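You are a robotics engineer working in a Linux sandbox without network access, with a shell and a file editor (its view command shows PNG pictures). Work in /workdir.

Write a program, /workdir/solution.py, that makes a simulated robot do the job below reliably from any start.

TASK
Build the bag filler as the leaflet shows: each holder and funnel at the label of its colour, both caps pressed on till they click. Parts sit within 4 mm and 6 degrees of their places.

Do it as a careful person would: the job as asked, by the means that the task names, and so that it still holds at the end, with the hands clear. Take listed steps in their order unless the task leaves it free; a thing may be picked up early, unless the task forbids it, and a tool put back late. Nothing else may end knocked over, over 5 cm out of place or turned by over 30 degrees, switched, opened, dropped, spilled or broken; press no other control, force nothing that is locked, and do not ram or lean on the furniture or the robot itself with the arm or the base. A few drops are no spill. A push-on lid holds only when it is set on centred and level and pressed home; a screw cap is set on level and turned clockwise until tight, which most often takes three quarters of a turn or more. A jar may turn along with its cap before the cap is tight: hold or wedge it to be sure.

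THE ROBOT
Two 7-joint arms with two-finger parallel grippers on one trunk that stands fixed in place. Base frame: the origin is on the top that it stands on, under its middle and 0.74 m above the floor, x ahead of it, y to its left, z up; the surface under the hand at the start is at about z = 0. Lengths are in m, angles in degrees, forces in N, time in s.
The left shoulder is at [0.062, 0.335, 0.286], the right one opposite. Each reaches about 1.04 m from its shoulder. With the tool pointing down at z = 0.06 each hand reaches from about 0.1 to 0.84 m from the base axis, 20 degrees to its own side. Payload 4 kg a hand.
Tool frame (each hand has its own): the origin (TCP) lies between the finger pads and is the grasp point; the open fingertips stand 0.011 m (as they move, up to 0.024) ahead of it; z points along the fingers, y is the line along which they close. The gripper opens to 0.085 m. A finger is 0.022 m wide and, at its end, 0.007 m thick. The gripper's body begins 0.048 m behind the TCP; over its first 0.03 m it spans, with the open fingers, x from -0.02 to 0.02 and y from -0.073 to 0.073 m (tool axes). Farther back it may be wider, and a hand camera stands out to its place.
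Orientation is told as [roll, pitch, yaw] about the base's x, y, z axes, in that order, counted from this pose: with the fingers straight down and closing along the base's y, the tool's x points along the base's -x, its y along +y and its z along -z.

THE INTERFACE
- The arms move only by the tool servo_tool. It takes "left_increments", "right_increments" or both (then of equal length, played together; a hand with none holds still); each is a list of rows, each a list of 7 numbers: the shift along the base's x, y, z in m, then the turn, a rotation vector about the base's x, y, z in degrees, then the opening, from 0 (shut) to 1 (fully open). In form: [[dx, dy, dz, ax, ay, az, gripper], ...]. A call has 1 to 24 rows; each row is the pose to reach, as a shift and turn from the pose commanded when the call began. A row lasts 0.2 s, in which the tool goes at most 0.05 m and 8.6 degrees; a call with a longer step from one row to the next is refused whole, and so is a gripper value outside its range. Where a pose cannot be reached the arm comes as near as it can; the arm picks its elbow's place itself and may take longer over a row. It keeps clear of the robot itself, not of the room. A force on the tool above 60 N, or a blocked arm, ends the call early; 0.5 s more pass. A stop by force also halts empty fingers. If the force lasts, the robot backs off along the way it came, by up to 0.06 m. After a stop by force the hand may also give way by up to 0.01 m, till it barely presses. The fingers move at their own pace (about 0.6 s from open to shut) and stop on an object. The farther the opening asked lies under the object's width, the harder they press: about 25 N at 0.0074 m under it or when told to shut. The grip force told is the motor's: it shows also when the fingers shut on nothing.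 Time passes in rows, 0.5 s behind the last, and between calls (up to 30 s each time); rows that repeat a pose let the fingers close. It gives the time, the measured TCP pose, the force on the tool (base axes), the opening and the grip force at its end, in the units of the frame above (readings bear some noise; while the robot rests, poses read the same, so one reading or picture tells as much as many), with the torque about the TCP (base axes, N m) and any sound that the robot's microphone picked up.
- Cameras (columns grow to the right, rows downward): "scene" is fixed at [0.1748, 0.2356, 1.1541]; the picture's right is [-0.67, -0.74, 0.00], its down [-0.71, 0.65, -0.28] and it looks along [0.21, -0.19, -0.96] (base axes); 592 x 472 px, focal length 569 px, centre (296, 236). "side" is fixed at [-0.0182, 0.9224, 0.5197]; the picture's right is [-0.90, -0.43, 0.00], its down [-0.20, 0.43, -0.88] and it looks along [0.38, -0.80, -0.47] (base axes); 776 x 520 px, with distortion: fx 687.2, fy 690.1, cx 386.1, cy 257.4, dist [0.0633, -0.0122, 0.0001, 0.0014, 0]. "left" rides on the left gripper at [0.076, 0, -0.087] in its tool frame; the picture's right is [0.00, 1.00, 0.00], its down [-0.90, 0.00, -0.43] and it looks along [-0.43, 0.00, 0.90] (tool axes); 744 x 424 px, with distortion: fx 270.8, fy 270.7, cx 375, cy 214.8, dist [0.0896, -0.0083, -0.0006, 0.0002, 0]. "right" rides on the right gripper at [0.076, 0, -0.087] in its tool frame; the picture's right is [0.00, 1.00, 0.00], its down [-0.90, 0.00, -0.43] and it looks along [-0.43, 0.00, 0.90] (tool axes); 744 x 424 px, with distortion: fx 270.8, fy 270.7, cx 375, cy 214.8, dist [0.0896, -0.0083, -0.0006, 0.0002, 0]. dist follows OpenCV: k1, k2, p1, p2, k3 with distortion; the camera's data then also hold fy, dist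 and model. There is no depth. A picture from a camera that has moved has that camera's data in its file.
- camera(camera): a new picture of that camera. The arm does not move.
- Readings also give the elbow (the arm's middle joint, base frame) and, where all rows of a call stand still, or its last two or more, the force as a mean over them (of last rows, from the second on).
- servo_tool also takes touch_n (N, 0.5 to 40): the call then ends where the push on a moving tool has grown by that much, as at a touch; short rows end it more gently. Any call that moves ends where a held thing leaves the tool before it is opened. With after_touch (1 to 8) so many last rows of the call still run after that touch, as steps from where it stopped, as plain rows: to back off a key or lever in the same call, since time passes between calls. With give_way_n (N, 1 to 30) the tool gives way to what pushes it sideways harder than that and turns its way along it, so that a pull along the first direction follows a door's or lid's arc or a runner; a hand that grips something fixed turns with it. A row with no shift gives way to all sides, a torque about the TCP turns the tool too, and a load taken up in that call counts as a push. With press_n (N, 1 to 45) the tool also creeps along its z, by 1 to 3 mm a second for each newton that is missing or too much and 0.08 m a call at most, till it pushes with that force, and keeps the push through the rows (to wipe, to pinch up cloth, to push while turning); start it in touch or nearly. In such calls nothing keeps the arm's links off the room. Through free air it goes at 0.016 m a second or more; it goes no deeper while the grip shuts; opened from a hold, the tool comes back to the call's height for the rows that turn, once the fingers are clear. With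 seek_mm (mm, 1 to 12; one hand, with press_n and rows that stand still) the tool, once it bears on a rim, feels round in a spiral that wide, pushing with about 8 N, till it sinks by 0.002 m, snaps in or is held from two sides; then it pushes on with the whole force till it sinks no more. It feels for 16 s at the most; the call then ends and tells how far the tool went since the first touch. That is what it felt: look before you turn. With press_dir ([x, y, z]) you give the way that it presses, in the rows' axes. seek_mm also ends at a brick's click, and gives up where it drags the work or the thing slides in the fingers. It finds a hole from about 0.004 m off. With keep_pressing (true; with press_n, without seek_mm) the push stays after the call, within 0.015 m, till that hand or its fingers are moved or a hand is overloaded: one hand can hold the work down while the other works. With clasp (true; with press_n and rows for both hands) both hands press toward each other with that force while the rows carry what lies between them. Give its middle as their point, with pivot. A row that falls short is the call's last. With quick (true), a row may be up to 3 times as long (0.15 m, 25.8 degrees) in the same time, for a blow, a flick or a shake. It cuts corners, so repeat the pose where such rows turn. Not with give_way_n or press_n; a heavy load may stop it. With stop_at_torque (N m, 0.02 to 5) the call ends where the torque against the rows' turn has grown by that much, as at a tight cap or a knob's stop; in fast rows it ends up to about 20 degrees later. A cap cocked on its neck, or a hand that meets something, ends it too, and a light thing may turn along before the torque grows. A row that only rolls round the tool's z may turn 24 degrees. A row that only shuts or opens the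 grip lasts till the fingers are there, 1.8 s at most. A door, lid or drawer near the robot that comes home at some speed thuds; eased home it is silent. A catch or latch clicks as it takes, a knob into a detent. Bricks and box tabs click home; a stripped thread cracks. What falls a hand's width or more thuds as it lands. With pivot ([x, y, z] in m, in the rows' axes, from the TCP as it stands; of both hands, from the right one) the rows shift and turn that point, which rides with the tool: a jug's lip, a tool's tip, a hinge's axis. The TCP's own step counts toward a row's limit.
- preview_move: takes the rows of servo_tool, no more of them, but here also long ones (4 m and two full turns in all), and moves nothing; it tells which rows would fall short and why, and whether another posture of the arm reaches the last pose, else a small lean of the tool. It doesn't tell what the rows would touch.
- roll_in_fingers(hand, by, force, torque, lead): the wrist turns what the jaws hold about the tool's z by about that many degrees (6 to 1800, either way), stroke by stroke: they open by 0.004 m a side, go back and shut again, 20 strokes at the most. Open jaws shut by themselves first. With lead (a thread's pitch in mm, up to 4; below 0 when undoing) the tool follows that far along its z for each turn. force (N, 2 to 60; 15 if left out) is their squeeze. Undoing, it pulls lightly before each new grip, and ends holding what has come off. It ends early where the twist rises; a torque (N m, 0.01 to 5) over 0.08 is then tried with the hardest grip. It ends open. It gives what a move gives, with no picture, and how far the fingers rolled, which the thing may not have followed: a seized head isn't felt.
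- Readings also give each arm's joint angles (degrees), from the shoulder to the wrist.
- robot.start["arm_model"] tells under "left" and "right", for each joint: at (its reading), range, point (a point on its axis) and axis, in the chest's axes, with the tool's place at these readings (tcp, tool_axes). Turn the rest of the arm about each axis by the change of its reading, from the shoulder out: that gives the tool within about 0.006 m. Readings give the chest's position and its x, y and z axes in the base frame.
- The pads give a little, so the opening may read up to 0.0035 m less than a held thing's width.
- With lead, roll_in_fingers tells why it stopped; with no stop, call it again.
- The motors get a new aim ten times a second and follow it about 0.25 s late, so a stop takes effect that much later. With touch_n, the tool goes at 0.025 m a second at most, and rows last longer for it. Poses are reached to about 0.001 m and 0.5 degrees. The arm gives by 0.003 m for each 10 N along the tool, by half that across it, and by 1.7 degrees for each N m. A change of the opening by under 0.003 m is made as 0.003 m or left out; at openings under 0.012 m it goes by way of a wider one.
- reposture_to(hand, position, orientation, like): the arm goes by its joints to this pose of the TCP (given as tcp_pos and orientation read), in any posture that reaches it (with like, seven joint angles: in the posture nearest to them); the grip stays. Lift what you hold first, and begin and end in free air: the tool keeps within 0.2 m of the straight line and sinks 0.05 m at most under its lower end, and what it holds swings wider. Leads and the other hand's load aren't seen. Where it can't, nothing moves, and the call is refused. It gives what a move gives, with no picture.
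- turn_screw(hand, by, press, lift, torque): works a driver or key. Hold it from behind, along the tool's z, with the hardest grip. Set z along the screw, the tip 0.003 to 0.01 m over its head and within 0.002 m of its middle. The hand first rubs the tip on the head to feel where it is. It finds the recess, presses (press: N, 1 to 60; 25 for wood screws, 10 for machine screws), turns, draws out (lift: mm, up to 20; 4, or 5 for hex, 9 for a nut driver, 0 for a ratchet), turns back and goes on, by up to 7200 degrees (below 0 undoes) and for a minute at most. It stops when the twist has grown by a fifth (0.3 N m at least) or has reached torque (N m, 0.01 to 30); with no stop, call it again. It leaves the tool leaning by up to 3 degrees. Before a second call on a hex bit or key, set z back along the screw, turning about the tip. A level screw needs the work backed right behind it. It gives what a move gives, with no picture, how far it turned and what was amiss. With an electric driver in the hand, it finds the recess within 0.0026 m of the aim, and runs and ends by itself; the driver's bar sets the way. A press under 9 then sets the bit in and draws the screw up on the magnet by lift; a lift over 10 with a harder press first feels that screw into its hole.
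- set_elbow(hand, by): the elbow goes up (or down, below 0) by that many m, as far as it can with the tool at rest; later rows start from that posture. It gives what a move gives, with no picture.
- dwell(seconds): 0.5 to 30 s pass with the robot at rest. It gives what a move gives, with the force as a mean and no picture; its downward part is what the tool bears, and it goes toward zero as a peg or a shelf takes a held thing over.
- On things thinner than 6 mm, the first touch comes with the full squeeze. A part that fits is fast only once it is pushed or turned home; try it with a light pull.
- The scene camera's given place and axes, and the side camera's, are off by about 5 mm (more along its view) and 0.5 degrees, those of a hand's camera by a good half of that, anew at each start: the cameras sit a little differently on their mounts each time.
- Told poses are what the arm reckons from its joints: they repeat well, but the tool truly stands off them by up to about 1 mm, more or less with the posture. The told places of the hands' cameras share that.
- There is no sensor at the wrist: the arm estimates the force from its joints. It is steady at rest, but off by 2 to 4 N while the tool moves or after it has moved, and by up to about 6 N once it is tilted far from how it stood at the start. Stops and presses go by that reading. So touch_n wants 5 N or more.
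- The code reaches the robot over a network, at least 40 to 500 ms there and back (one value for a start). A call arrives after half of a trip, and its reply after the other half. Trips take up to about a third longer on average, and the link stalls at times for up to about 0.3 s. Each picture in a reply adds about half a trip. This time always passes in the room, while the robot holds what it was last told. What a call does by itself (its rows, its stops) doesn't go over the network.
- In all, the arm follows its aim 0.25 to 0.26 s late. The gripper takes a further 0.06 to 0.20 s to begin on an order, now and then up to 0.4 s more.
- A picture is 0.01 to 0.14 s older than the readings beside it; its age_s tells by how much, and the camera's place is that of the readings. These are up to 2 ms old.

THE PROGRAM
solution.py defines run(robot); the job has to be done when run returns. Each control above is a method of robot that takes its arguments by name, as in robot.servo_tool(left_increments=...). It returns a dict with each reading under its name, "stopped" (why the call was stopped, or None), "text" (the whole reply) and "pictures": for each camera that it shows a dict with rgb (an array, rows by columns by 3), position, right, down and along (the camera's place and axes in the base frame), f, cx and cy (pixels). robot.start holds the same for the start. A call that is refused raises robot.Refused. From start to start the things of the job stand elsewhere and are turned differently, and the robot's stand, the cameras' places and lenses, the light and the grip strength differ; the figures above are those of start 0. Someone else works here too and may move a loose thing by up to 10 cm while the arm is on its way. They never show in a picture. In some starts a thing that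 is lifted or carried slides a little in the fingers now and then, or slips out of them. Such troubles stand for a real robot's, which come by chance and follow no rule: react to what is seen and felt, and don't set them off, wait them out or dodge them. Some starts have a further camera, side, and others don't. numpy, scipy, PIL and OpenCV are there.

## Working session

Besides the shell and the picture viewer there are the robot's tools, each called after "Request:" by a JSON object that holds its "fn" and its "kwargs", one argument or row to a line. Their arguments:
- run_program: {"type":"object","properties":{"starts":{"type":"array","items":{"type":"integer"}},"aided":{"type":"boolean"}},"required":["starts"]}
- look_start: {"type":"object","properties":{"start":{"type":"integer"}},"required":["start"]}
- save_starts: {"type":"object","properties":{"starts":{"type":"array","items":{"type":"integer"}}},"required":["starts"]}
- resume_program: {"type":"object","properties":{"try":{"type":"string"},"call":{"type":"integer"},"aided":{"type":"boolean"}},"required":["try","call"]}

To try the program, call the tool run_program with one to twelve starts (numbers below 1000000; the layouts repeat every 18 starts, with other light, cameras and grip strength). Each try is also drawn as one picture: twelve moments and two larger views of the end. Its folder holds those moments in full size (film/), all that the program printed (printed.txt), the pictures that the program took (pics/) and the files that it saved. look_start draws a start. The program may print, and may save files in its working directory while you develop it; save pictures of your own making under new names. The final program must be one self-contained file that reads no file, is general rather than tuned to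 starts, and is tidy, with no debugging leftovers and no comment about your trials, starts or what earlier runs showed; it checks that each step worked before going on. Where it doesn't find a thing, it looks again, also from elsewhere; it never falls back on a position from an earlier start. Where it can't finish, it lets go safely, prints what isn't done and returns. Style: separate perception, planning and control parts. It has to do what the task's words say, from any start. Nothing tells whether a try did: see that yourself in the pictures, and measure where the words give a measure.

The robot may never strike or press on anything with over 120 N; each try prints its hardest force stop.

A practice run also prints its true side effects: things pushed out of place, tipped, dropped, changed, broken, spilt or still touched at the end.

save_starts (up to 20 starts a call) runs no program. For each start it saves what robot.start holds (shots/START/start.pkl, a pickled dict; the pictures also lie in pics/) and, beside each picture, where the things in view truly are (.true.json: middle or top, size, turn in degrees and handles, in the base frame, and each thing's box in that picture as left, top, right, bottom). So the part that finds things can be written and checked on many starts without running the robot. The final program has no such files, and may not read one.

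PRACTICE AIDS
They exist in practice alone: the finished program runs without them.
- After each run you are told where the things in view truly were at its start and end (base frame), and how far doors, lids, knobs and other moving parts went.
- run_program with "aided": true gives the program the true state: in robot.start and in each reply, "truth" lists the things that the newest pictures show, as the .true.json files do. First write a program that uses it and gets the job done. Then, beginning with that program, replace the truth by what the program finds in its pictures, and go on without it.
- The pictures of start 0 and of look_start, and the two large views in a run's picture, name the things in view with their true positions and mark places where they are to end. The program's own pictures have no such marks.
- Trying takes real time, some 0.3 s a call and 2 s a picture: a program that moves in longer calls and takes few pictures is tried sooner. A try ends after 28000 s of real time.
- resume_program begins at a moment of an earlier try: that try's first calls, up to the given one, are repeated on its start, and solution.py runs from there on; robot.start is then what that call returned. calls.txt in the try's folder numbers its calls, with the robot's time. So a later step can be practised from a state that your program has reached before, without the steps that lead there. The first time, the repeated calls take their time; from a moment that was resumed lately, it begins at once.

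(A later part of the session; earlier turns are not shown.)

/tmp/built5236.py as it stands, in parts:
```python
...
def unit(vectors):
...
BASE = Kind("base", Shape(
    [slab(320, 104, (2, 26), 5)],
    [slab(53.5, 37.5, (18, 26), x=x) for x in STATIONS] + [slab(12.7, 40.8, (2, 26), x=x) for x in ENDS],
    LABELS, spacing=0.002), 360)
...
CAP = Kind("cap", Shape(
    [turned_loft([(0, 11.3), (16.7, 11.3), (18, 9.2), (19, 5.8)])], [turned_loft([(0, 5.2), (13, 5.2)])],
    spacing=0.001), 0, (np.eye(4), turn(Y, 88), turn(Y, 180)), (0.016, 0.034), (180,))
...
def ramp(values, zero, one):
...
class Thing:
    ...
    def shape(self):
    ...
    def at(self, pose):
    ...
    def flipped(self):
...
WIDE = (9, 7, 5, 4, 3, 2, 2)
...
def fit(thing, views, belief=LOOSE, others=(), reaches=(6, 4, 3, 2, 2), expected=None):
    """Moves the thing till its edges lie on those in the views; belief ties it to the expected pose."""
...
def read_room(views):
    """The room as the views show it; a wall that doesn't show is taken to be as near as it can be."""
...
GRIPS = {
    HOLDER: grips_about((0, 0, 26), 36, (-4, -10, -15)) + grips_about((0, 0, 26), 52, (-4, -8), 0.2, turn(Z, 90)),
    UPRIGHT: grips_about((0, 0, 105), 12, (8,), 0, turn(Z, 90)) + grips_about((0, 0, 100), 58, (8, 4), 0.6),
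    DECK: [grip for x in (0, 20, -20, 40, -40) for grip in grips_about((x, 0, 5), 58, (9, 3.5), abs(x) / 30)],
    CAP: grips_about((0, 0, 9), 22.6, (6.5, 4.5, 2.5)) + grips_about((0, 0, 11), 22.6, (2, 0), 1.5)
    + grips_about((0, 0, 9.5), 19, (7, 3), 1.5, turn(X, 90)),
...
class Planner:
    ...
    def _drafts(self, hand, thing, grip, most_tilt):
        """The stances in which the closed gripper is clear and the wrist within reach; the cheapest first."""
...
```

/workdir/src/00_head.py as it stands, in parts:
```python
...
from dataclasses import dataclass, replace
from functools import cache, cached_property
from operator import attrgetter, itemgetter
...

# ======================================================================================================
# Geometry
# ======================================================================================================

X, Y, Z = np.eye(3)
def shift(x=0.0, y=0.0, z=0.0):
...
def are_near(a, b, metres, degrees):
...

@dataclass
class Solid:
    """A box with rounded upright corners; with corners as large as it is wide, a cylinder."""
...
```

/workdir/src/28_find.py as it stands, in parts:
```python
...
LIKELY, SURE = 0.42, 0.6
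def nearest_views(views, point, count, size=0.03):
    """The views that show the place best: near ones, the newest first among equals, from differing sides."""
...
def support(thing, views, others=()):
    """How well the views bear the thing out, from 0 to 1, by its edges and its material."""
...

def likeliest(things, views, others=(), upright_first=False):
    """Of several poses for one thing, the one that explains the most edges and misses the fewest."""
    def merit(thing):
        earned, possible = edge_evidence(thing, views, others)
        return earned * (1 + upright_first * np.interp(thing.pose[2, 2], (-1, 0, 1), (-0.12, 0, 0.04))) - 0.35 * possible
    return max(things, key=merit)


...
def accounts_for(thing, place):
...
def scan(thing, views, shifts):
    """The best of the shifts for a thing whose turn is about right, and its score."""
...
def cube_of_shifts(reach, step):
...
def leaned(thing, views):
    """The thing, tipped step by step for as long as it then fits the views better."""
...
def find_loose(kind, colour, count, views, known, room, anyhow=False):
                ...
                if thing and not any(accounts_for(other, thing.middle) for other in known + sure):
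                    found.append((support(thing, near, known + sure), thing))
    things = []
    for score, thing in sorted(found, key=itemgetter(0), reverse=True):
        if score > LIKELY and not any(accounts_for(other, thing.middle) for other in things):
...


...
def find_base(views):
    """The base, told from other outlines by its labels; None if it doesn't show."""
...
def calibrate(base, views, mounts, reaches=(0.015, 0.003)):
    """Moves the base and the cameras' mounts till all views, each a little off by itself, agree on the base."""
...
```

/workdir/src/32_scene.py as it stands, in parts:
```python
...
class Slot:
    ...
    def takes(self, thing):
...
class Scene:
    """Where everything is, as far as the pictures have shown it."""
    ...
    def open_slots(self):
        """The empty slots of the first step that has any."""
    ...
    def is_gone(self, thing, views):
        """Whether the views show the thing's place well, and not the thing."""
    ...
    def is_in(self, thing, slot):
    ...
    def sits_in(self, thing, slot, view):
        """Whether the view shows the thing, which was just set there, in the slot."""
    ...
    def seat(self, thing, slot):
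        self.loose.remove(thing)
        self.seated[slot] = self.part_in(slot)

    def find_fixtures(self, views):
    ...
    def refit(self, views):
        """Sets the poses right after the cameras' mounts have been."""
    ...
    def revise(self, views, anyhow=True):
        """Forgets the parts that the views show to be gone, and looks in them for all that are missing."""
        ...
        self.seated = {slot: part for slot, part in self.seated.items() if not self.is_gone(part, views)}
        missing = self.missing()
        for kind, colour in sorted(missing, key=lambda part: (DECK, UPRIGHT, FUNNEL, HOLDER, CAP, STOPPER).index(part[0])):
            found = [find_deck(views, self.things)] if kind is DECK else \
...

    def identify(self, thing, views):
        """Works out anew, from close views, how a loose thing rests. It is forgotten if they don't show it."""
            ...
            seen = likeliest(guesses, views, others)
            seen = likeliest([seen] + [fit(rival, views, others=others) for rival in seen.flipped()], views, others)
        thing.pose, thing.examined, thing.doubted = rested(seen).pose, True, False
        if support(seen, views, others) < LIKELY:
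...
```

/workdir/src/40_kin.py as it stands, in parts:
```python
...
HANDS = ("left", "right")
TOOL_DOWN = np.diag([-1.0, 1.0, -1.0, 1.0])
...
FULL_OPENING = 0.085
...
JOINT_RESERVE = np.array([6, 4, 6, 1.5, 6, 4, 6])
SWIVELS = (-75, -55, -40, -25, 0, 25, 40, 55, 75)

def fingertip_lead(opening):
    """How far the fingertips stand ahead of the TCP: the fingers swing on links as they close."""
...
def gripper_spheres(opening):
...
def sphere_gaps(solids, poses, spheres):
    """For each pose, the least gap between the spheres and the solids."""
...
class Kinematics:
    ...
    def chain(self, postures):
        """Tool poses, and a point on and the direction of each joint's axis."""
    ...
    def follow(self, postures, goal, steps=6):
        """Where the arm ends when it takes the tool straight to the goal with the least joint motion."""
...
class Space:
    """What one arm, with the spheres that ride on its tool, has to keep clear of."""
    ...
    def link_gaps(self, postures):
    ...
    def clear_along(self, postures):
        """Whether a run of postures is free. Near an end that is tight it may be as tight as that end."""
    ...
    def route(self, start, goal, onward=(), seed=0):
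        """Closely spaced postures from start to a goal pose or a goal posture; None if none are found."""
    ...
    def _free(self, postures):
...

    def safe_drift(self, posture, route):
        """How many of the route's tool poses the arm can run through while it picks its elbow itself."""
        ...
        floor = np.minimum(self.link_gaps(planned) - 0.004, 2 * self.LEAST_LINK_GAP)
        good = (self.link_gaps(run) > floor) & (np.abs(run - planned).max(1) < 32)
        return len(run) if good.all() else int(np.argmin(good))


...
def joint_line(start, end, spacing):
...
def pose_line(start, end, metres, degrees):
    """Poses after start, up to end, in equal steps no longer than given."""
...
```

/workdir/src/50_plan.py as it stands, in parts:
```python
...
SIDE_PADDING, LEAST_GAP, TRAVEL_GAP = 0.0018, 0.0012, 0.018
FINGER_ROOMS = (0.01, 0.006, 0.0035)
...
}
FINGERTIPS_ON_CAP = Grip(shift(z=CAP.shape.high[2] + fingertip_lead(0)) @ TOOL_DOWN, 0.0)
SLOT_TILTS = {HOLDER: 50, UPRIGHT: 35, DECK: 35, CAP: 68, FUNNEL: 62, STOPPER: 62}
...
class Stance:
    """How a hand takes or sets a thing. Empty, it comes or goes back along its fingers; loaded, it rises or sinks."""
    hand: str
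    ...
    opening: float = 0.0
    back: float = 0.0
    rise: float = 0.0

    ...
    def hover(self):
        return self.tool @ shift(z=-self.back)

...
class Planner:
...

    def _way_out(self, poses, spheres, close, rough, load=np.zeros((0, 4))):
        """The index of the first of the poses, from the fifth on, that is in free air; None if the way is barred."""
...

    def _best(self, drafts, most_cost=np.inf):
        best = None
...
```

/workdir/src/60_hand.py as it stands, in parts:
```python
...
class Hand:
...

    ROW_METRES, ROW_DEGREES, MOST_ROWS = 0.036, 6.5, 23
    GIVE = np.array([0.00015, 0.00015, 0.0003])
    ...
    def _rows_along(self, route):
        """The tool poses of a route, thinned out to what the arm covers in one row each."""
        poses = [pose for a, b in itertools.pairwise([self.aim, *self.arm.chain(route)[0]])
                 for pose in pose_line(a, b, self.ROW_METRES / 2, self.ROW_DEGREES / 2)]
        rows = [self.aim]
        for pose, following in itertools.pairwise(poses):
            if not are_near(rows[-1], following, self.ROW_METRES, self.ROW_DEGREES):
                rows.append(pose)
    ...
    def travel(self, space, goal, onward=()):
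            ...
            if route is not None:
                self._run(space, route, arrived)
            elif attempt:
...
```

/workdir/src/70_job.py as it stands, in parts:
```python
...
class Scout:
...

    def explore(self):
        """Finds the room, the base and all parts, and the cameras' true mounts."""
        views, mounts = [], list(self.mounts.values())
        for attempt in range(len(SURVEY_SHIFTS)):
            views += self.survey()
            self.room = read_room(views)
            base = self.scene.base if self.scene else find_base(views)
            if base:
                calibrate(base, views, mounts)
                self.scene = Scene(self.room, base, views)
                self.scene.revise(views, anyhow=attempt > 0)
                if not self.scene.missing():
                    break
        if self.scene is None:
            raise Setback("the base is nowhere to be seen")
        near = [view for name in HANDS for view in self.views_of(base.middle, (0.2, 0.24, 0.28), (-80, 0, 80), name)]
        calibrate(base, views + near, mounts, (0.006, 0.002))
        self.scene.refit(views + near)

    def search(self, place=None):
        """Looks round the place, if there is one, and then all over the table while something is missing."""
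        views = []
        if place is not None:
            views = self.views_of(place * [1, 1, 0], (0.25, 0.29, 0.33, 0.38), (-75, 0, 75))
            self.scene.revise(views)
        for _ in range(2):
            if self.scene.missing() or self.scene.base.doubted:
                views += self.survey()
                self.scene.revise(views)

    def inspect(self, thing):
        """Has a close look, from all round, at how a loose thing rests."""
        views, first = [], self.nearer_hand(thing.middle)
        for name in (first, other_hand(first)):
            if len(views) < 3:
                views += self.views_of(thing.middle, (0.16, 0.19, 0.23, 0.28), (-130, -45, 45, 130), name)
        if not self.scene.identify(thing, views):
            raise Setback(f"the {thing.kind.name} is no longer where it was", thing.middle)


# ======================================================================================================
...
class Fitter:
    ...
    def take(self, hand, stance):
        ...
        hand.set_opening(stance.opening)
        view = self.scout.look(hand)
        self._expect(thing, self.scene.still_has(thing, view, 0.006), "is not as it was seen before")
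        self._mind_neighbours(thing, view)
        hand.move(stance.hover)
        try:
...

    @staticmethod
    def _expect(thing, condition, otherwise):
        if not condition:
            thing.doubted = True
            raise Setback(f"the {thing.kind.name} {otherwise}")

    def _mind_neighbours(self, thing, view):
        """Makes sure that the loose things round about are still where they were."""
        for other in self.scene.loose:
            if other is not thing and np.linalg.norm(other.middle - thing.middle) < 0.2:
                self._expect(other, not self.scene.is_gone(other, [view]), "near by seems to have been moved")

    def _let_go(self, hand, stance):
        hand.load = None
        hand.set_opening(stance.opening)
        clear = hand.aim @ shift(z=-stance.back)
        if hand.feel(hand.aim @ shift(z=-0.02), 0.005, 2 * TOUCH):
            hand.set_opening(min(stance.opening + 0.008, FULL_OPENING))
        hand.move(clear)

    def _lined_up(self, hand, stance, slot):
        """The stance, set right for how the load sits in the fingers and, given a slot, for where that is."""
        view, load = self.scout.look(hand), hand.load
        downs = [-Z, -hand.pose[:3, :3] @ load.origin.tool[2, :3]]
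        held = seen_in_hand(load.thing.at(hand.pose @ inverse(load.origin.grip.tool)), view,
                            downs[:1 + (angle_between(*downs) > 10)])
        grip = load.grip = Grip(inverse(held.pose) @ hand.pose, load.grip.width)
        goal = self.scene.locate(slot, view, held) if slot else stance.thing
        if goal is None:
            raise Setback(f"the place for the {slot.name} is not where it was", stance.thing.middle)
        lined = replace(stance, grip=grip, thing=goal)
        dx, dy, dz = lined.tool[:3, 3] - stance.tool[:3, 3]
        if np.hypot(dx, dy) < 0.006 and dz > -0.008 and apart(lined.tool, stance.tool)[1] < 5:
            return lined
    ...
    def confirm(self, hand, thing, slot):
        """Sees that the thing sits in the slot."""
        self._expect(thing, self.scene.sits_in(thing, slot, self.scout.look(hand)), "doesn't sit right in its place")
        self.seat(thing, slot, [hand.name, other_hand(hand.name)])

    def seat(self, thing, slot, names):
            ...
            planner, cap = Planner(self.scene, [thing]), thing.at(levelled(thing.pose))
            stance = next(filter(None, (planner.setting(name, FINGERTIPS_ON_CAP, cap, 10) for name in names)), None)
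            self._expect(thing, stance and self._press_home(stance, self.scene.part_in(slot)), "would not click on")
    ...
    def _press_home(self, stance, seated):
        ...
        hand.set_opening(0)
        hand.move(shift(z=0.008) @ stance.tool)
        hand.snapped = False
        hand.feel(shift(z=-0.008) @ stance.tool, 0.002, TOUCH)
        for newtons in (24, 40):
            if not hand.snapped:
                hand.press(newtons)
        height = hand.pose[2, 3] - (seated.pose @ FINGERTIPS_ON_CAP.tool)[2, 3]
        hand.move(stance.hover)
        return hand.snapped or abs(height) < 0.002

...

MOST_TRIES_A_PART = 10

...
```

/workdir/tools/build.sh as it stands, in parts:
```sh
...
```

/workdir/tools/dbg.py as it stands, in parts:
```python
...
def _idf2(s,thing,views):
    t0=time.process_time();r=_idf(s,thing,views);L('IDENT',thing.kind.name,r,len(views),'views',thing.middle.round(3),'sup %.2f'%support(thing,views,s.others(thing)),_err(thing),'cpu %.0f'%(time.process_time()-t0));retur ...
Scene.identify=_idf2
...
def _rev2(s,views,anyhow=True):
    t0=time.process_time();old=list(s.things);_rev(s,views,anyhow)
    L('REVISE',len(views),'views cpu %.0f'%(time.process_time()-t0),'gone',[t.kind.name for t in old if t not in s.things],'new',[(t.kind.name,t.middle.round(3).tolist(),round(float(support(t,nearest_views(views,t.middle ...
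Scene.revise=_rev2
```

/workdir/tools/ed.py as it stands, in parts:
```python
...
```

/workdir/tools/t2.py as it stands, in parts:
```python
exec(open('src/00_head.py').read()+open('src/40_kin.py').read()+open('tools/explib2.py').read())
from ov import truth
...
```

View /workdir/runs/015_start5/film.png

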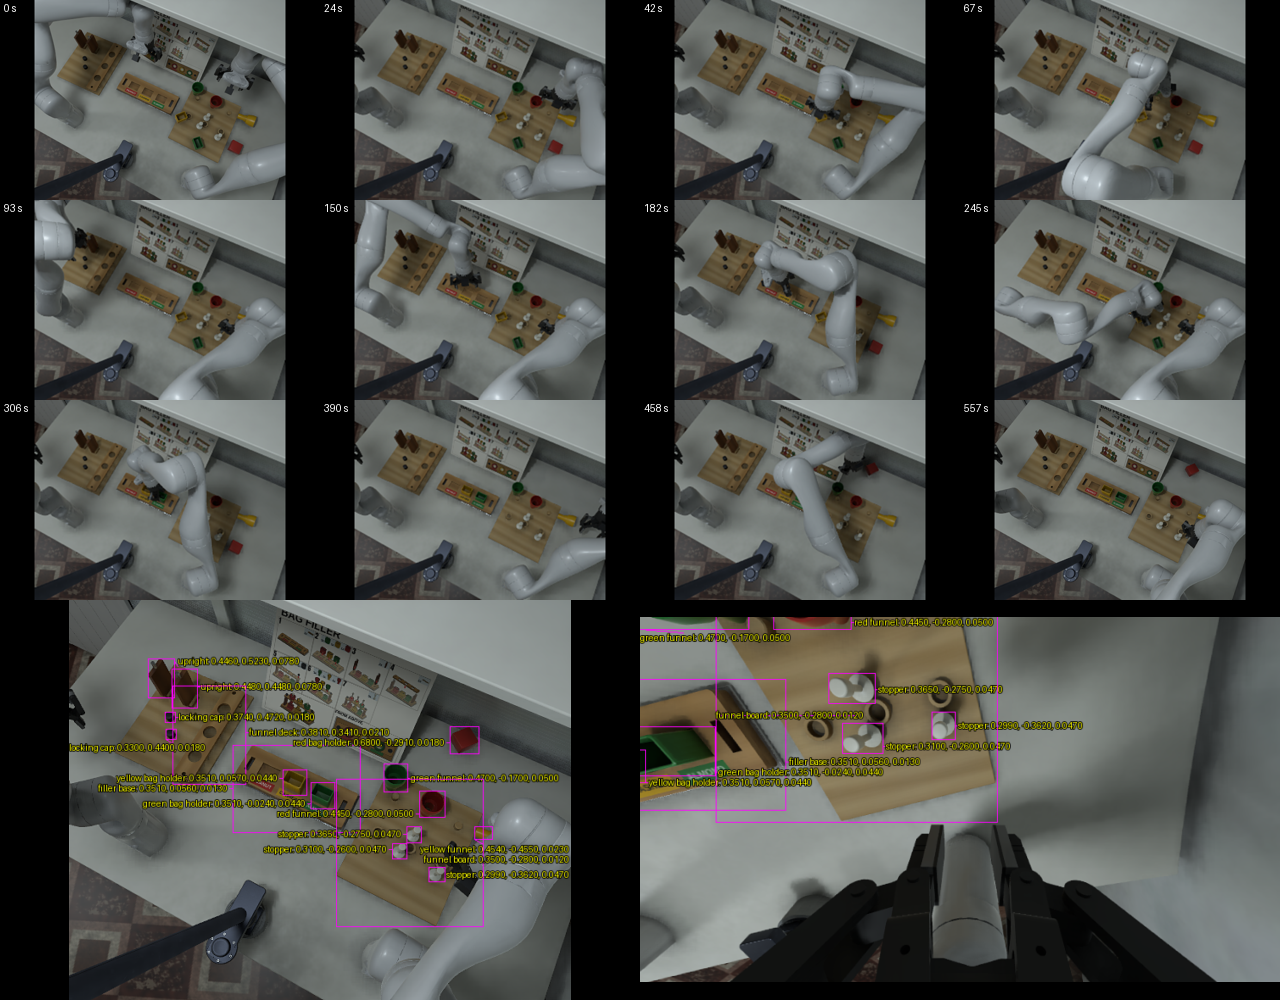

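```bash
cd /workdir/tools; python3 - <<'E'
from ed import *
# --- cap press
sub('50_plan.py','FINGERTIPS_ON_CAP = Grip(shift(z=CAP.shape.high[2] + fingertip_lead(0)) @ TOOL_DOWN, 0.0)',
'''PRESS_RUN = 0.008
FINGERTIPS_OVER_CAP = Grip(shift(z=CAP.shape.high[2] + PRESS_RUN + fingertip_lead(0)) @ TOOL_DOWN, 0.0)''')
sub('70_job.py','planner.setting(name, FINGERTIPS_ON_CAP, cap, 10)','planner.setting(name, FINGERTIPS_OVER_CAP, cap, 10)')
sub('70_job.py','''        hand.move(shift(z=0.008) @ stance.tool)
        hand.snapped = False
        hand.feel(shift(z=-0.008) @ stance.tool, 0.002, TOUCH)
''','''        hand.move(stance.tool)
        hand.snapped = False
        hand.feel(shift(z=-2 * PRESS_RUN) @ stance.tool, 0.002, TOUCH)
''')
sub('70_job.py','(seated.pose @ FINGERTIPS_ON_CAP.tool)[2, 3]','(seated.pose @ FINGERTIPS_OVER_CAP.tool)[2, 3] + PRESS_RUN')
sub('70_job.py','abs(height) < 0.002','abs(height) < 0.001')
# --- way out beside walls
between('50_plan.py','    def _way_out(','    def _best(','''    @staticmethod
    def _way_out(poses, spheres, close, rough, load=np.zeros((0, 4))):
        """The index of the first of the poses, from the fifth on, that is in free air or, by a wall, as free as any,
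        and how tight it is there, from 0 to 1. The index is None if the way is barred."""
        gaps = np.minimum(sphere_gaps(rough, poses, np.vstack([spheres, load]))[4:], TRAVEL_GAP + 0.003)
        end = 4 + np.argmax(gaps > gaps.max() - 0.001)
        passable = gaps.max() > -0.012 and sphere_gaps(close, poses[:end + 1], spheres).min() > LEAST_GAP
        return end if passable else None, ramp(gaps.max(), TRAVEL_GAP, 0.005)

    def _completed(self, stance):
        """The stance with its opening and its ways in and out; None if there are none or the arm can't go them."""
        tool, grip, thing, distances = stance.tool, stance.grip, stance.thing, np.arange(0, 0.2, 0.01)
        space = self.spaces[stance.hand]
        close, rough = self.close + solids_of([thing], close_solids), space.solids + solids_of([thing], rough_solids)
        for rank, room in enumerate(FINGER_ROOMS):
            opening = min(grip.width + 2 * room, FULL_OPENING)
            spheres = working_spheres(opening)
            if sphere_gaps(self.close, [tool], spheres[spheres[:, 3] > 0.004])[0] < room / 3 and room > FINGER_ROOMS[-1]:
                continue
            back, cramped = self._way_out([tool @ shift(z=-distance) for distance in distances], spheres, close, rough)
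            if back and cramped < 1:
                break
        else:
            return None
        rise, tight = self._way_out([shift(z=distance) @ tool for distance in distances], working_spheres(grip.width),
                                    self.close, space.solids, load_spheres(stance))
        if not rise:
            return None
        stance = replace(stance, cost=stance.cost + 0.25 * rank + 3 * (cramped + tight), opening=opening,
                         back=max(distances[back], 0.07), rise=distances[rise])
        return stance if len(space.postures(stance.hover, [tool, stance.above, tool])) else None

''')
# --- low carrying
sub('40_kin.py','''    def safe_drift(''','''    def lowered(self, start, route):
        """The route with the tool kept as low as there is room for, so that a load has not far to fall."""
        postures = route = np.vstack([start, route])
        tools, rooms, free = self.arm.chain(route)[0], np.zeros(len(route)), np.ones(len(route), bool)
        free[[0, -1]] = False
        for depth in np.arange(0.008, 0.3, 0.008):
            postures, reached = self.arm.follow(postures, shift(z=-depth) @ tools, steps=1)
            free &= reached & self._free(postures)
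            rooms[free] = depth - 0.004
        gone = np.r_[0, np.cumsum(np.linalg.norm(np.diff(tools[:, :3, 3], axis=0), axis=1))]
        drops = (rooms + STEEPEST_SLOPE * np.abs(gone - gone[:, None])).min(1)
        for share in (1, 0.8, 0.5):
            postures, reached = self.arm.follow(route, np.array([shift(z=-share * drop) for drop in drops]) @ tools)
            run = np.vstack([joint_line(a, b, 3.0)[1:] for a, b in itertools.pairwise(postures)])
            if reached.all() and self.clear_along(np.vstack([start, run])):
                return run
        return route[1:]

    def safe_drift(''')
sub('40_kin.py','SWIVELS = (','STEEPEST_SLOPE = 2.0\nSWIVELS = (')
sub('40_kin.py','''        good = (self.link_gaps(run) > floor) & (np.abs(run - planned).max(1) < 32)
''','''        good = (self.link_gaps(run) > floor) & (np.abs(run - planned).max(1) < 32)
        good &= self.gaps((run + planned) / 2)[1] > np.minimum(self.gaps(planned)[1], self.gap) - 0.008
''')
sub('60_hand.py','self._run(space, route, arrived)','self._run(space, space.lowered(self.posture, route) if self.load else route, arrived)')
sub('60_hand.py','ROW_METRES, ROW_DEGREES, MOST_ROWS = 0.036, 6.5, 23','EMPTY_ROW, LOADED_ROW, ROW_DEGREES, MOST_ROWS = 0.036, 0.018, 6.5, 23')
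sub('60_hand.py','''        poses = [pose for a, b in itertools.pairwise([self.aim, *self.arm.chain(route)[0]])
                 for pose in pose_line(a, b, self.ROW_METRES / 2, self.ROW_DEGREES / 2)]
''','''        metres = self.LOADED_ROW if self.load else self.EMPTY_ROW
        poses = [pose for a, b in itertools.pairwise([self.aim, *self.arm.chain(route)[0]])
                 for pose in pose_line(a, b, metres / 3, self.ROW_DEGREES / 3)]
''')
sub('60_hand.py','are_near(rows[-1], following, self.ROW_METRES, self.ROW_DEGREES)','are_near(rows[-1], following, metres, self.ROW_DEGREES)')
# --- flips
sub('28_find.py','''def likeliest(things, views, others=(), upright_first=False):
    """Of several poses for one thing, the one that explains the most edges and misses the fewest."""''','''def likeliest(things, views, others=(), upright_first=False, toll=0.35):
    """Of several poses for one thing, the one that explains the most edges, less a toll for all that it should show."""''')
sub('28_find.py','- 0.35 * possible','- toll * possible')
sub('32_scene.py','''            seen = likeliest([seen] + [fit(rival, views, others=others) for rival in seen.flipped()], views, others)
''','''            rivals = [fit(rival.at(scan(rival, views, cube_of_shifts(0.004, 0.001))[1]), views, others=others)
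                      for rival in seen.flipped()]
            seen = likeliest([seen, *rivals], views, others, toll=0.5)
''')
# --- doubts and search
sub('28_find.py','''                    found.append((support(thing, near, known + sure), thing))
''','''                    found.append((support(thing, near, known + sure), thing))
                    thing.doubted = found[-1][0] < SURE or poses_near is tumbled_near
''')
sub('32_scene.py','''        missing = self.missing()
        for kind''','''        for slot in self.open_slots() if anyhow else []:
            if self.missing()[slot.kind, slot.colour]:
                self.find_at(slot, views)
        missing = self.missing()
        for kind''')
sub('32_scene.py','''    def identify(self''','''    def find_at(self, slot, views):
        """Looks for a missing part that has fallen into its slot, or nearly so."""
        goal, things = self.goal(slot), self.things
        views = nearest_views(views, goal.middle, 6)
        if views and not any(accounts_for(thing, goal.middle) for thing in self.loose):
            guesses = [fit(guess, views, others=things, reaches=WIDE) for guess in (leaned(goal, views[:4]), goal)]
            thing = likeliest(guesses, views, things)
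            if support(thing, views, things) > LIKELY:
                thing.doubted = True
                self.loose.append(thing)

    def notice(self, view, but=None):
        """Doubts the loose things that the view doesn't show in their places; whether there are any."""
        gone = [thing for thing in self.loose
                if thing is not but and np.linalg.norm(thing.middle - view.eye) < 0.36 and self.is_gone(thing, [view])]
        for thing in gone:
            thing.doubted = True
        return bool(gone)

    def identify(self''')
sub('32_scene.py','''            self.loose.remove(thing)
        return thing in self.loose
''','''            self.loose.remove(thing)
''')
between('70_job.py','    def explore(self):','''

# ======================================================================================================
# Control: taking''','''    def explore(self):
        """Finds the room, the base, the cameras' true mounts and all parts."""
        views, mounts, base = [], list(self.mounts.values()), None
        for _ in SURVEY_SHIFTS:
            if base is None:
                views += self.survey()
                base = find_base(views)
        if base is None:
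            raise Setback("the base is nowhere to be seen")
        self.room = read_room(views)
        calibrate(base, views, mounts)
        self.scene = Scene(self.room, base, views)
        self.scene.revise(views, anyhow=False)
        views += [view for name in HANDS for view in self.views_of(base.middle, (0.2, 0.24, 0.28), (-80, 0, 80), name)]
        calibrate(base, views, mounts, (0.006, 0.002))
        self.scene.refit(views)
        self.search(views)

    def look_round(self, place):
        """Revises the scene from views round the place, and gives them."""
        views = self.views_of(place * [1, 1, 0], (0.25, 0.29, 0.33, 0.38), (-75, 0, 75))
        self.scene.revise(views)
        return views

    def search(self, views):
        """Settles all doubts, and adds views of the whole table to those given for as long as something is missing."""
        for surveys_left in range(len(SURVEY_SHIFTS), -1, -1):
            for _ in range(3):
                doubted = [thing for thing in self.scene.loose if thing.doubted]
                views += [view for thing in doubted for view in self.inspect(thing)]
                if doubted and self.scene.missing():
                    self.scene.revise(views)
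            if not self.scene.missing() and not self.scene.base.doubted:
                return
            if surveys_left:
                views += self.survey()
                self.scene.revise(views)
        raise Defeat(f"the {next(iter(self.scene.missing()), (BASE,))[0].name} is nowhere to be seen")

    def inspect(self, thing):
        """Has a close look, from all round, at how a loose thing rests, and gives the views."""
        views, first = [], self.nearer_hand(thing.middle)
        for name in (first, other_hand(first)):
            if len(views) < 3:
                views += self.views_of(thing.middle, (0.16, 0.19, 0.23, 0.28), (-130, -45, 45, 130), name)
        self.scene.identify(thing, views)
        return views
''')
sub('70_job.py','raise Setback("the base is nowhere to be seen")','raise Defeat("the base is nowhere to be seen")')
sub('60_hand.py','''@dataclass
class Load:''','''class Defeat(Exception):
    """The job can't be finished."""


@dataclass
class Load:''')
sub('70_job.py','''        self._mind_neighbours(thing, view)
''','''        if self.scene.notice(view, but=thing):
            raise Setback(f"something near the {thing.kind.name} seems to have been moved")
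''')
between('70_job.py','    def _mind_neighbours','    def _let_go','')
sub('70_job.py','''        self._expect(thing, self.scene.sits_in(thing, slot, self.scout.look(hand)), "doesn't sit right in its place")
''','''        view = self.scout.look(hand)
        self._expect(thing, self.scene.sits_in(thing, slot, view), "doesn't sit right in its place")
        self.scene.notice(view, but=thing)
''')
between('70_job.py','MOST_TRIES_A_PART = 10',None,'''MOST_TRIES_A_PART = 12


class Job:
    """Fills the slots step by step, and after a setback goes on from what the cameras then show."""

    def __init__(self, robot):
        self.scout = Scout(robot)
        self.checked = False

    def make_sure(self, place):
        """Frees the hands, and looks closely at whatever is in doubt, or is next and doesn't simply stand."""
        scene = self.scout.scene
        self.free_hands()
        views = [] if place is None else self.scout.look_round(place)
        self.scout.search(views)
        for thing, slot in itertools.product(scene.loose, scene.open_slots()):
            if slot.takes(thing) and not thing.examined and (thing.pose[2, 2] < 0.995 or scene.is_in(thing, slot)):
                thing.doubted = True
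        self.scout.search(views)

    def advance(self, chance):
        """Brings one part into its slot or towards it; when all slots are filled, looks the filler over."""
        scene, fitter = self.scout.scene, Fitter(self.scout)
        if not scene.open_slots():
            self.scout.look_over()
            self.checked = not scene.open_slots()
            return
        for thing, slot in itertools.product(scene.loose, scene.open_slots()):
            if scene.is_in(thing, slot):
                fitter.seat(thing, slot, HANDS)
                return
        transfer = next_transfer(scene, chance)
        if transfer is None:
            raise Setback(f"no way was found to bring the {scene.open_slots()[0].name} to its place")
        fitter.carry_out(transfer)

    def free_hands(self):
        for hand in self.scout.hands.values():
            if hand.load:
                Fitter(self.scout).unload(hand)

    def build(self):
        place, tries, most_seated = None, 0, 0
        while not self.checked:
            if tries == MOST_TRIES_A_PART:
                raise Defeat("there have been too many setbacks in a row")
            try:
                if self.scout.scene is None:
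                    self.scout.explore()
                self.make_sure(place)
                self.advance(np.random.default_rng(tries) if tries > 2 else None)
                place = None
            except Setback as setback:
                print(f"Setback: {setback}.")
                place = setback.place
            seated = len(self.scout.scene.seated) if self.scout.scene else 0
            tries, most_seated = 0 if seated > most_seated else tries + 1, max(most_seated, seated)

    def finish(self):
        """Lets go, takes the hands out of the way and tells what isn't done."""
        for step in (self.free_hands, *(partial(self.scout.park, hand) for hand in self.scout.hands.values())):
            with contextlib.suppress(Setback):
                step()
        scene = self.scout.scene
        undone = [slot.name for slot in scene.slots if slot not in scene.seated] if scene else ["all parts"]
        print(f"Not in place: {', '.join(undone)}." if undone else "The bag filler is built.")


def run(robot):
    job = Job(robot)
    try:
        job.build()
    except Defeat as defeat:
        print(f"Giving up: {defeat}.")
    job.finish()
''')
sub('00_head.py','import cache, cached_property','import cache, cached_property, partial')
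sub('70_job.py','''    def search(self, views):''','''    def look_over(self):
        """Revises the scene from views of the filler from all round."""
        middle = self.scene.base.middle + 0.1 * Z
        self.scene.revise([view for name in HANDS for view in self.views_of(middle, (0.24, 0.28, 0.32), (-70, 40), name)])

    def search(self, views):''')
E
python3 - <<'E'
s=open('/workdir/tools/dbg.py').read()
s=s.replace("r=_idf(s,thing,views);L(","_idf(s,thing,views);r=thing in s.loose;L(")
s=s.replace("_err(t)) for t in s.things if t not in old][:3 if len(old)>4 else 0]","_err(t),t.doubted) for t in s.things if t not in old and (len(old)>4 or t.doubted)][:4]")
s+='''
_low=Space.lowered
def _low2(s,start,route):
    r=_low(s,start,route);f=lambda q:(s.arm.chain(q)[0][:,2,3]*1000).round()
    L('      lowered mean z %.0f -> %.0f'%(f(route).mean(),f(r).mean()),len(route),len(r));return r
Space.lowered=_low2
_notice=Scene.notice
def _notice2(s,view,but=None):
    r=_notice(s,view,but)
    if r: L('NOTICE',[(t.kind.name,t.middle.round(3).tolist(),_err(t)) for t in s.loose if t.doubted and t is not but])
    return r
Scene.notice=_notice2
'''
open('/workdir/tools/dbg.py','w').write(s)
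E
./build.sh; cat > t_b.py <<'E'
from vl import *
E=vload('015_start5');s=scene_of(E)
t0=time.time();tr=M.next_transfer(s);print(tr and (tr.slot,M.tilts_of(tr.taking.tool),tr.taking.rise,tr.taking.cost),time.time()-t0)
P=M.Planner(s,[tr.thing]);sp=P.spaces[tr.taking.hand]
a=sp.postures(tr.taking.above)[0]
sp.riders=np.vstack([M.gripper_spheres(tr.taking.grip.width),M.load_spheres(tr.taking)])
t0=time.time();r=sp.route(a,tr.setting.above,[tr.setting.tool]);print(time.time()-t0)
l=sp.lowered(a,r);print(time.time()-t0)
for q in (r,l): print((sp.arm.chain(q)[0][::3,:3,3].T*1000).round())
E
OMP_NUM_THREADS=1 python3 t_b.py
```

```text
2484 solution.py
None 0.679434061050415Traceback (most recent call last):
  File "/workdir/tools/t_b.py", line 4, in <module>
    P=M.Planner(s,[tr.thing]);sp=P.spaces[tr.taking.hand]
                   ^^^^^^^^
AttributeError: 'NoneType' object has no attribute 'thing'
```

```bash
cd /workdir/tools; cat > t_b.py <<'E'
from vl import *
E=vload('015_start5');s=scene_of(E);print(s.room)
t=[t for t in s.loose if t.kind is M.HOLDER][0]
P=M.Planner(s,[t]);wo=P._way_out
def w2(poses,spheres,close,rough,load=np.zeros((0,4))):
    r=wo(poses,spheres,close,rough,load);print('   ',len(load),r,M.sphere_gaps(rough,poses,np.vstack([spheres,load])).max().round(4),M.sphere_gaps(close,poses[:8],spheres).round(4));return r
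P._way_out=w2
for gi,g in enumerate(M.GRIPS[t.kind]):
    for d in P._drafts('right',t,g,M.MOST_TILT):
        c=P._completed(d);print(gi,gi//24,round(float(M.tilts_of(d.tool))),round(d.cost,1),c and (c.back,c.rise),len(P.arms['right'].postures(d.tool)),P.spaces['right'].link_gaps(P.arms['right'].postures(d.tool)).round(3))
E
OMP_NUM_THREADS=1 python3 t_b.py
```

```text
Room(back=np.float64(0.7205000000000001), side=np.float64(-0.7005000000000002))
    0 (None, np.float64(0.0)) 0.0335 [0.0026 0.0045 0.005  0.0102 0.012  0.0089 0.0059 0.0028]
    0 (None, np.float64(0.0)) 0.0354 [0.002  0.002  0.0023 0.0078 0.0129 0.0098 0.0068 0.0037]
75 3 30 2.8 None 11 [0.065 0.065 0.065 0.065 0.065 0.062 0.042 0.052 0.054 0.065 0.065]
    0 (None, np.float64(0.0)) 0.0354 [0.0013 0.002  0.0023 0.0078 0.0129 0.0098 0.0068 0.0037]
91 3 30 2.6 None 15 [0.065 0.065 0.065 0.065 0.065 0.062 0.042 0.052 0.054 0.065 0.065 0.065
 0.065 0.065 0.065]
    0 (None, np.float64(0.0)) 0.0278 [ 0.0015  0.002   0.002  -0.0006 -0.005  -0.0094 -0.0138 -0.0182]
92 3 45 3.4 None 12 [0.065 0.065 0.065 0.065 0.065 0.064 0.065 0.065 0.065 0.065 0.065 0.065]
    0 (None, np.float64(0.0)) 0.0327 [0.0025 0.0065 0.0101 0.0122 0.0092 0.0061 0.0031 0.    ]
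    0 (None, np.float64(0.0)) 0.0352 [0.0041 0.0045 0.0065 0.0129 0.0107 0.0077 0.0046 0.0016]
    0 (None, np.float64(0.0)) 0.0369 [0.002  0.002  0.0039 0.0112 0.0117 0.0086 0.0056 0.0025]
99 4 30 2.7 None 11 [0.065 0.065 0.065 0.065 0.065 0.06  0.04  0.05  0.051 0.065 0.065]
    0 (None, np.float64(0.0)) 0.0352 [0.0029 0.0045 0.0065 0.0134 0.0107 0.0077 0.0046 0.0016]
    0 (None, np.float64(0.0)) 0.0369 [0.002  0.002  0.0039 0.0112 0.0117 0.0086 0.0056 0.0025]
115 4 30 2.5 None 15 [0.065 0.065 0.065 0.065 0.065 0.06  0.04  0.05  0.051 0.065 0.065 0.065
 0.065 0.065 0.065]
    0 (None, np.float64(0.0)) 0.0312 [ 0.0017  0.002   0.002  -0.0024 -0.0068 -0.0112 -0.0155 -0.0177]
116 4 45 3.4 None 12 [0.065 0.065 0.065 0.065 0.065 0.061 0.065 0.065 0.065 0.065 0.065 0.065]
```

```bash
cd /workdir/tools; python3 - <<'E'
from ed import *
sub('50_plan.py','''        for rank, room in enumerate(FINGER_ROOMS):
            opening = min(grip.width + 2 * room, FULL_OPENING)
            spheres = working_spheres(opening)
            if sphere_gaps(self.close, [tool], spheres[spheres[:, 3] > 0.004])[0] < room / 3 and room > FINGER_ROOMS[-1]:
                continue
            back, cramped = self._way_out([tool @ shift(z=-distance) for distance in distances], spheres, close, rough)
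''','''        ways = (-tool[:3, 2], Z, unit(Z + unit((space.arm.shoulder - thing.middle) * [1, 1, 0])))
        for rank, (way, room) in enumerate(itertools.product(ways, FINGER_ROOMS)):
            opening = min(grip.width + 2 * room, FULL_OPENING)
            spheres = working_spheres(opening)
            if sphere_gaps(self.close, [tool], spheres[spheres[:, 3] > 0.004])[0] < room / 3 and room > FINGER_ROOMS[-1]:
                continue
            back, cramped = self._way_out([shift(*distance * way) @ tool for distance in distances], spheres, close, rough)
''')
sub('50_plan.py','back=max(distances[back], 0.07), rise','back=max(distances[back], 0.07) * way, rise')
sub('50_plan.py','    back: float = 0.0\n','    back: np.ndarray = None\n')
sub('50_plan.py','return self.tool @ shift(z=-self.back)','return shift(*self.back) @ self.tool')
sub('50_plan.py','Empty, it comes or goes back along its fingers; loaded, it rises or sinks.','Empty, it comes from or goes to its hover; loaded, it rises or sinks.')
sub('70_job.py','''        clear = hand.aim @ shift(z=-stance.back)
        if hand.feel(hand.aim @ shift(z=-0.02), 0.005, 2 * TOUCH):''','''        clear = shift(*stance.back) @ hand.aim
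        if hand.feel(shift(*0.02 * unit(stance.back)) @ hand.aim, 0.005, 2 * TOUCH):''')
E
./build.sh; cat > t_b.py <<'E'
from vl import *
E=vload('015_start5');s=scene_of(E)
t0=time.time();tr=M.next_transfer(s);print(tr and (tr.slot,M.tilts_of(tr.taking.tool),tr.taking.rise,tr.taking.back,tr.taking.cost),time.time()-t0)
P=M.Planner(s,[tr.thing]);sp=P.spaces[tr.taking.hand]
a=sp.postures(tr.taking.above)[0]
sp.riders=np.vstack([M.gripper_spheres(tr.taking.grip.width),M.load_spheres(tr.taking)])
t0=time.time();r=sp.route(a,tr.setting.above,[tr.setting.tool]);print(time.time()-t0)
l=sp.lowered(a,r);print(time.time()-t0)
for q in (r,l): print((sp.arm.chain(q)[0][::3,:3,3].T*1000).round())
E
OMP_NUM_THREADS=1 python3 t_b.py
```

```text
2485 solution.py
(None, np.float64(30.138317367491283), np.float64(0.04), array([0.  , 0.  , 0.07]), np.float64(9.901533118593717)) 4.116914510726929
0.46825528144836426
0.8900406360626221
[[ 661.  633.  603.  573.  545.  520.  502.  490.  485.  488.  494.  503.
   509.  498.  481.  466.  453.  442.  431.  420.  403.  383.  359.]
 [-290. -309. -325. -340. -350. -358. -364. -370. -378. -391. -411. -441.
  -480. -494. -494. -495. -498. -504. -512. -524. -534. -544. -554.]
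 [  82.   80.   79.   81.   85.   92.  101.  113.  126.  141.  158.  177.
   198.  194.  180.  167.  157.  148.  140.  133.  120.  106.   92.]]
[[ 661.  633.  613.  583.  554.  528.  507.  493.  486.  486.  488.  492.
   496.  500.  504.  508.  510.  504.  495.  486.  478.  471.  462.  453.
   446.  435.  424.  409.  390.  383.  378.  368.  351.  342.]
 [-290. -309. -320. -335. -347. -356. -363. -368. -375. -384. -394. -404.
  -416. -430. -446. -466. -487. -495. -494. -494. -494. -494. -496. -498.
  -501. -509. -520. -530. -540. -544. -546. -550. -557. -560.]
 [  82.   76.   79.   80.   84.   90.   98.  109.  117.  113.  116.  116.
   113.  110.  112.  115.  114.  124.  132.  140.  145.  143.  144.  145.
   147.  139.  136.  124.  111.   94.   79.   77.   76.   83.]]
```

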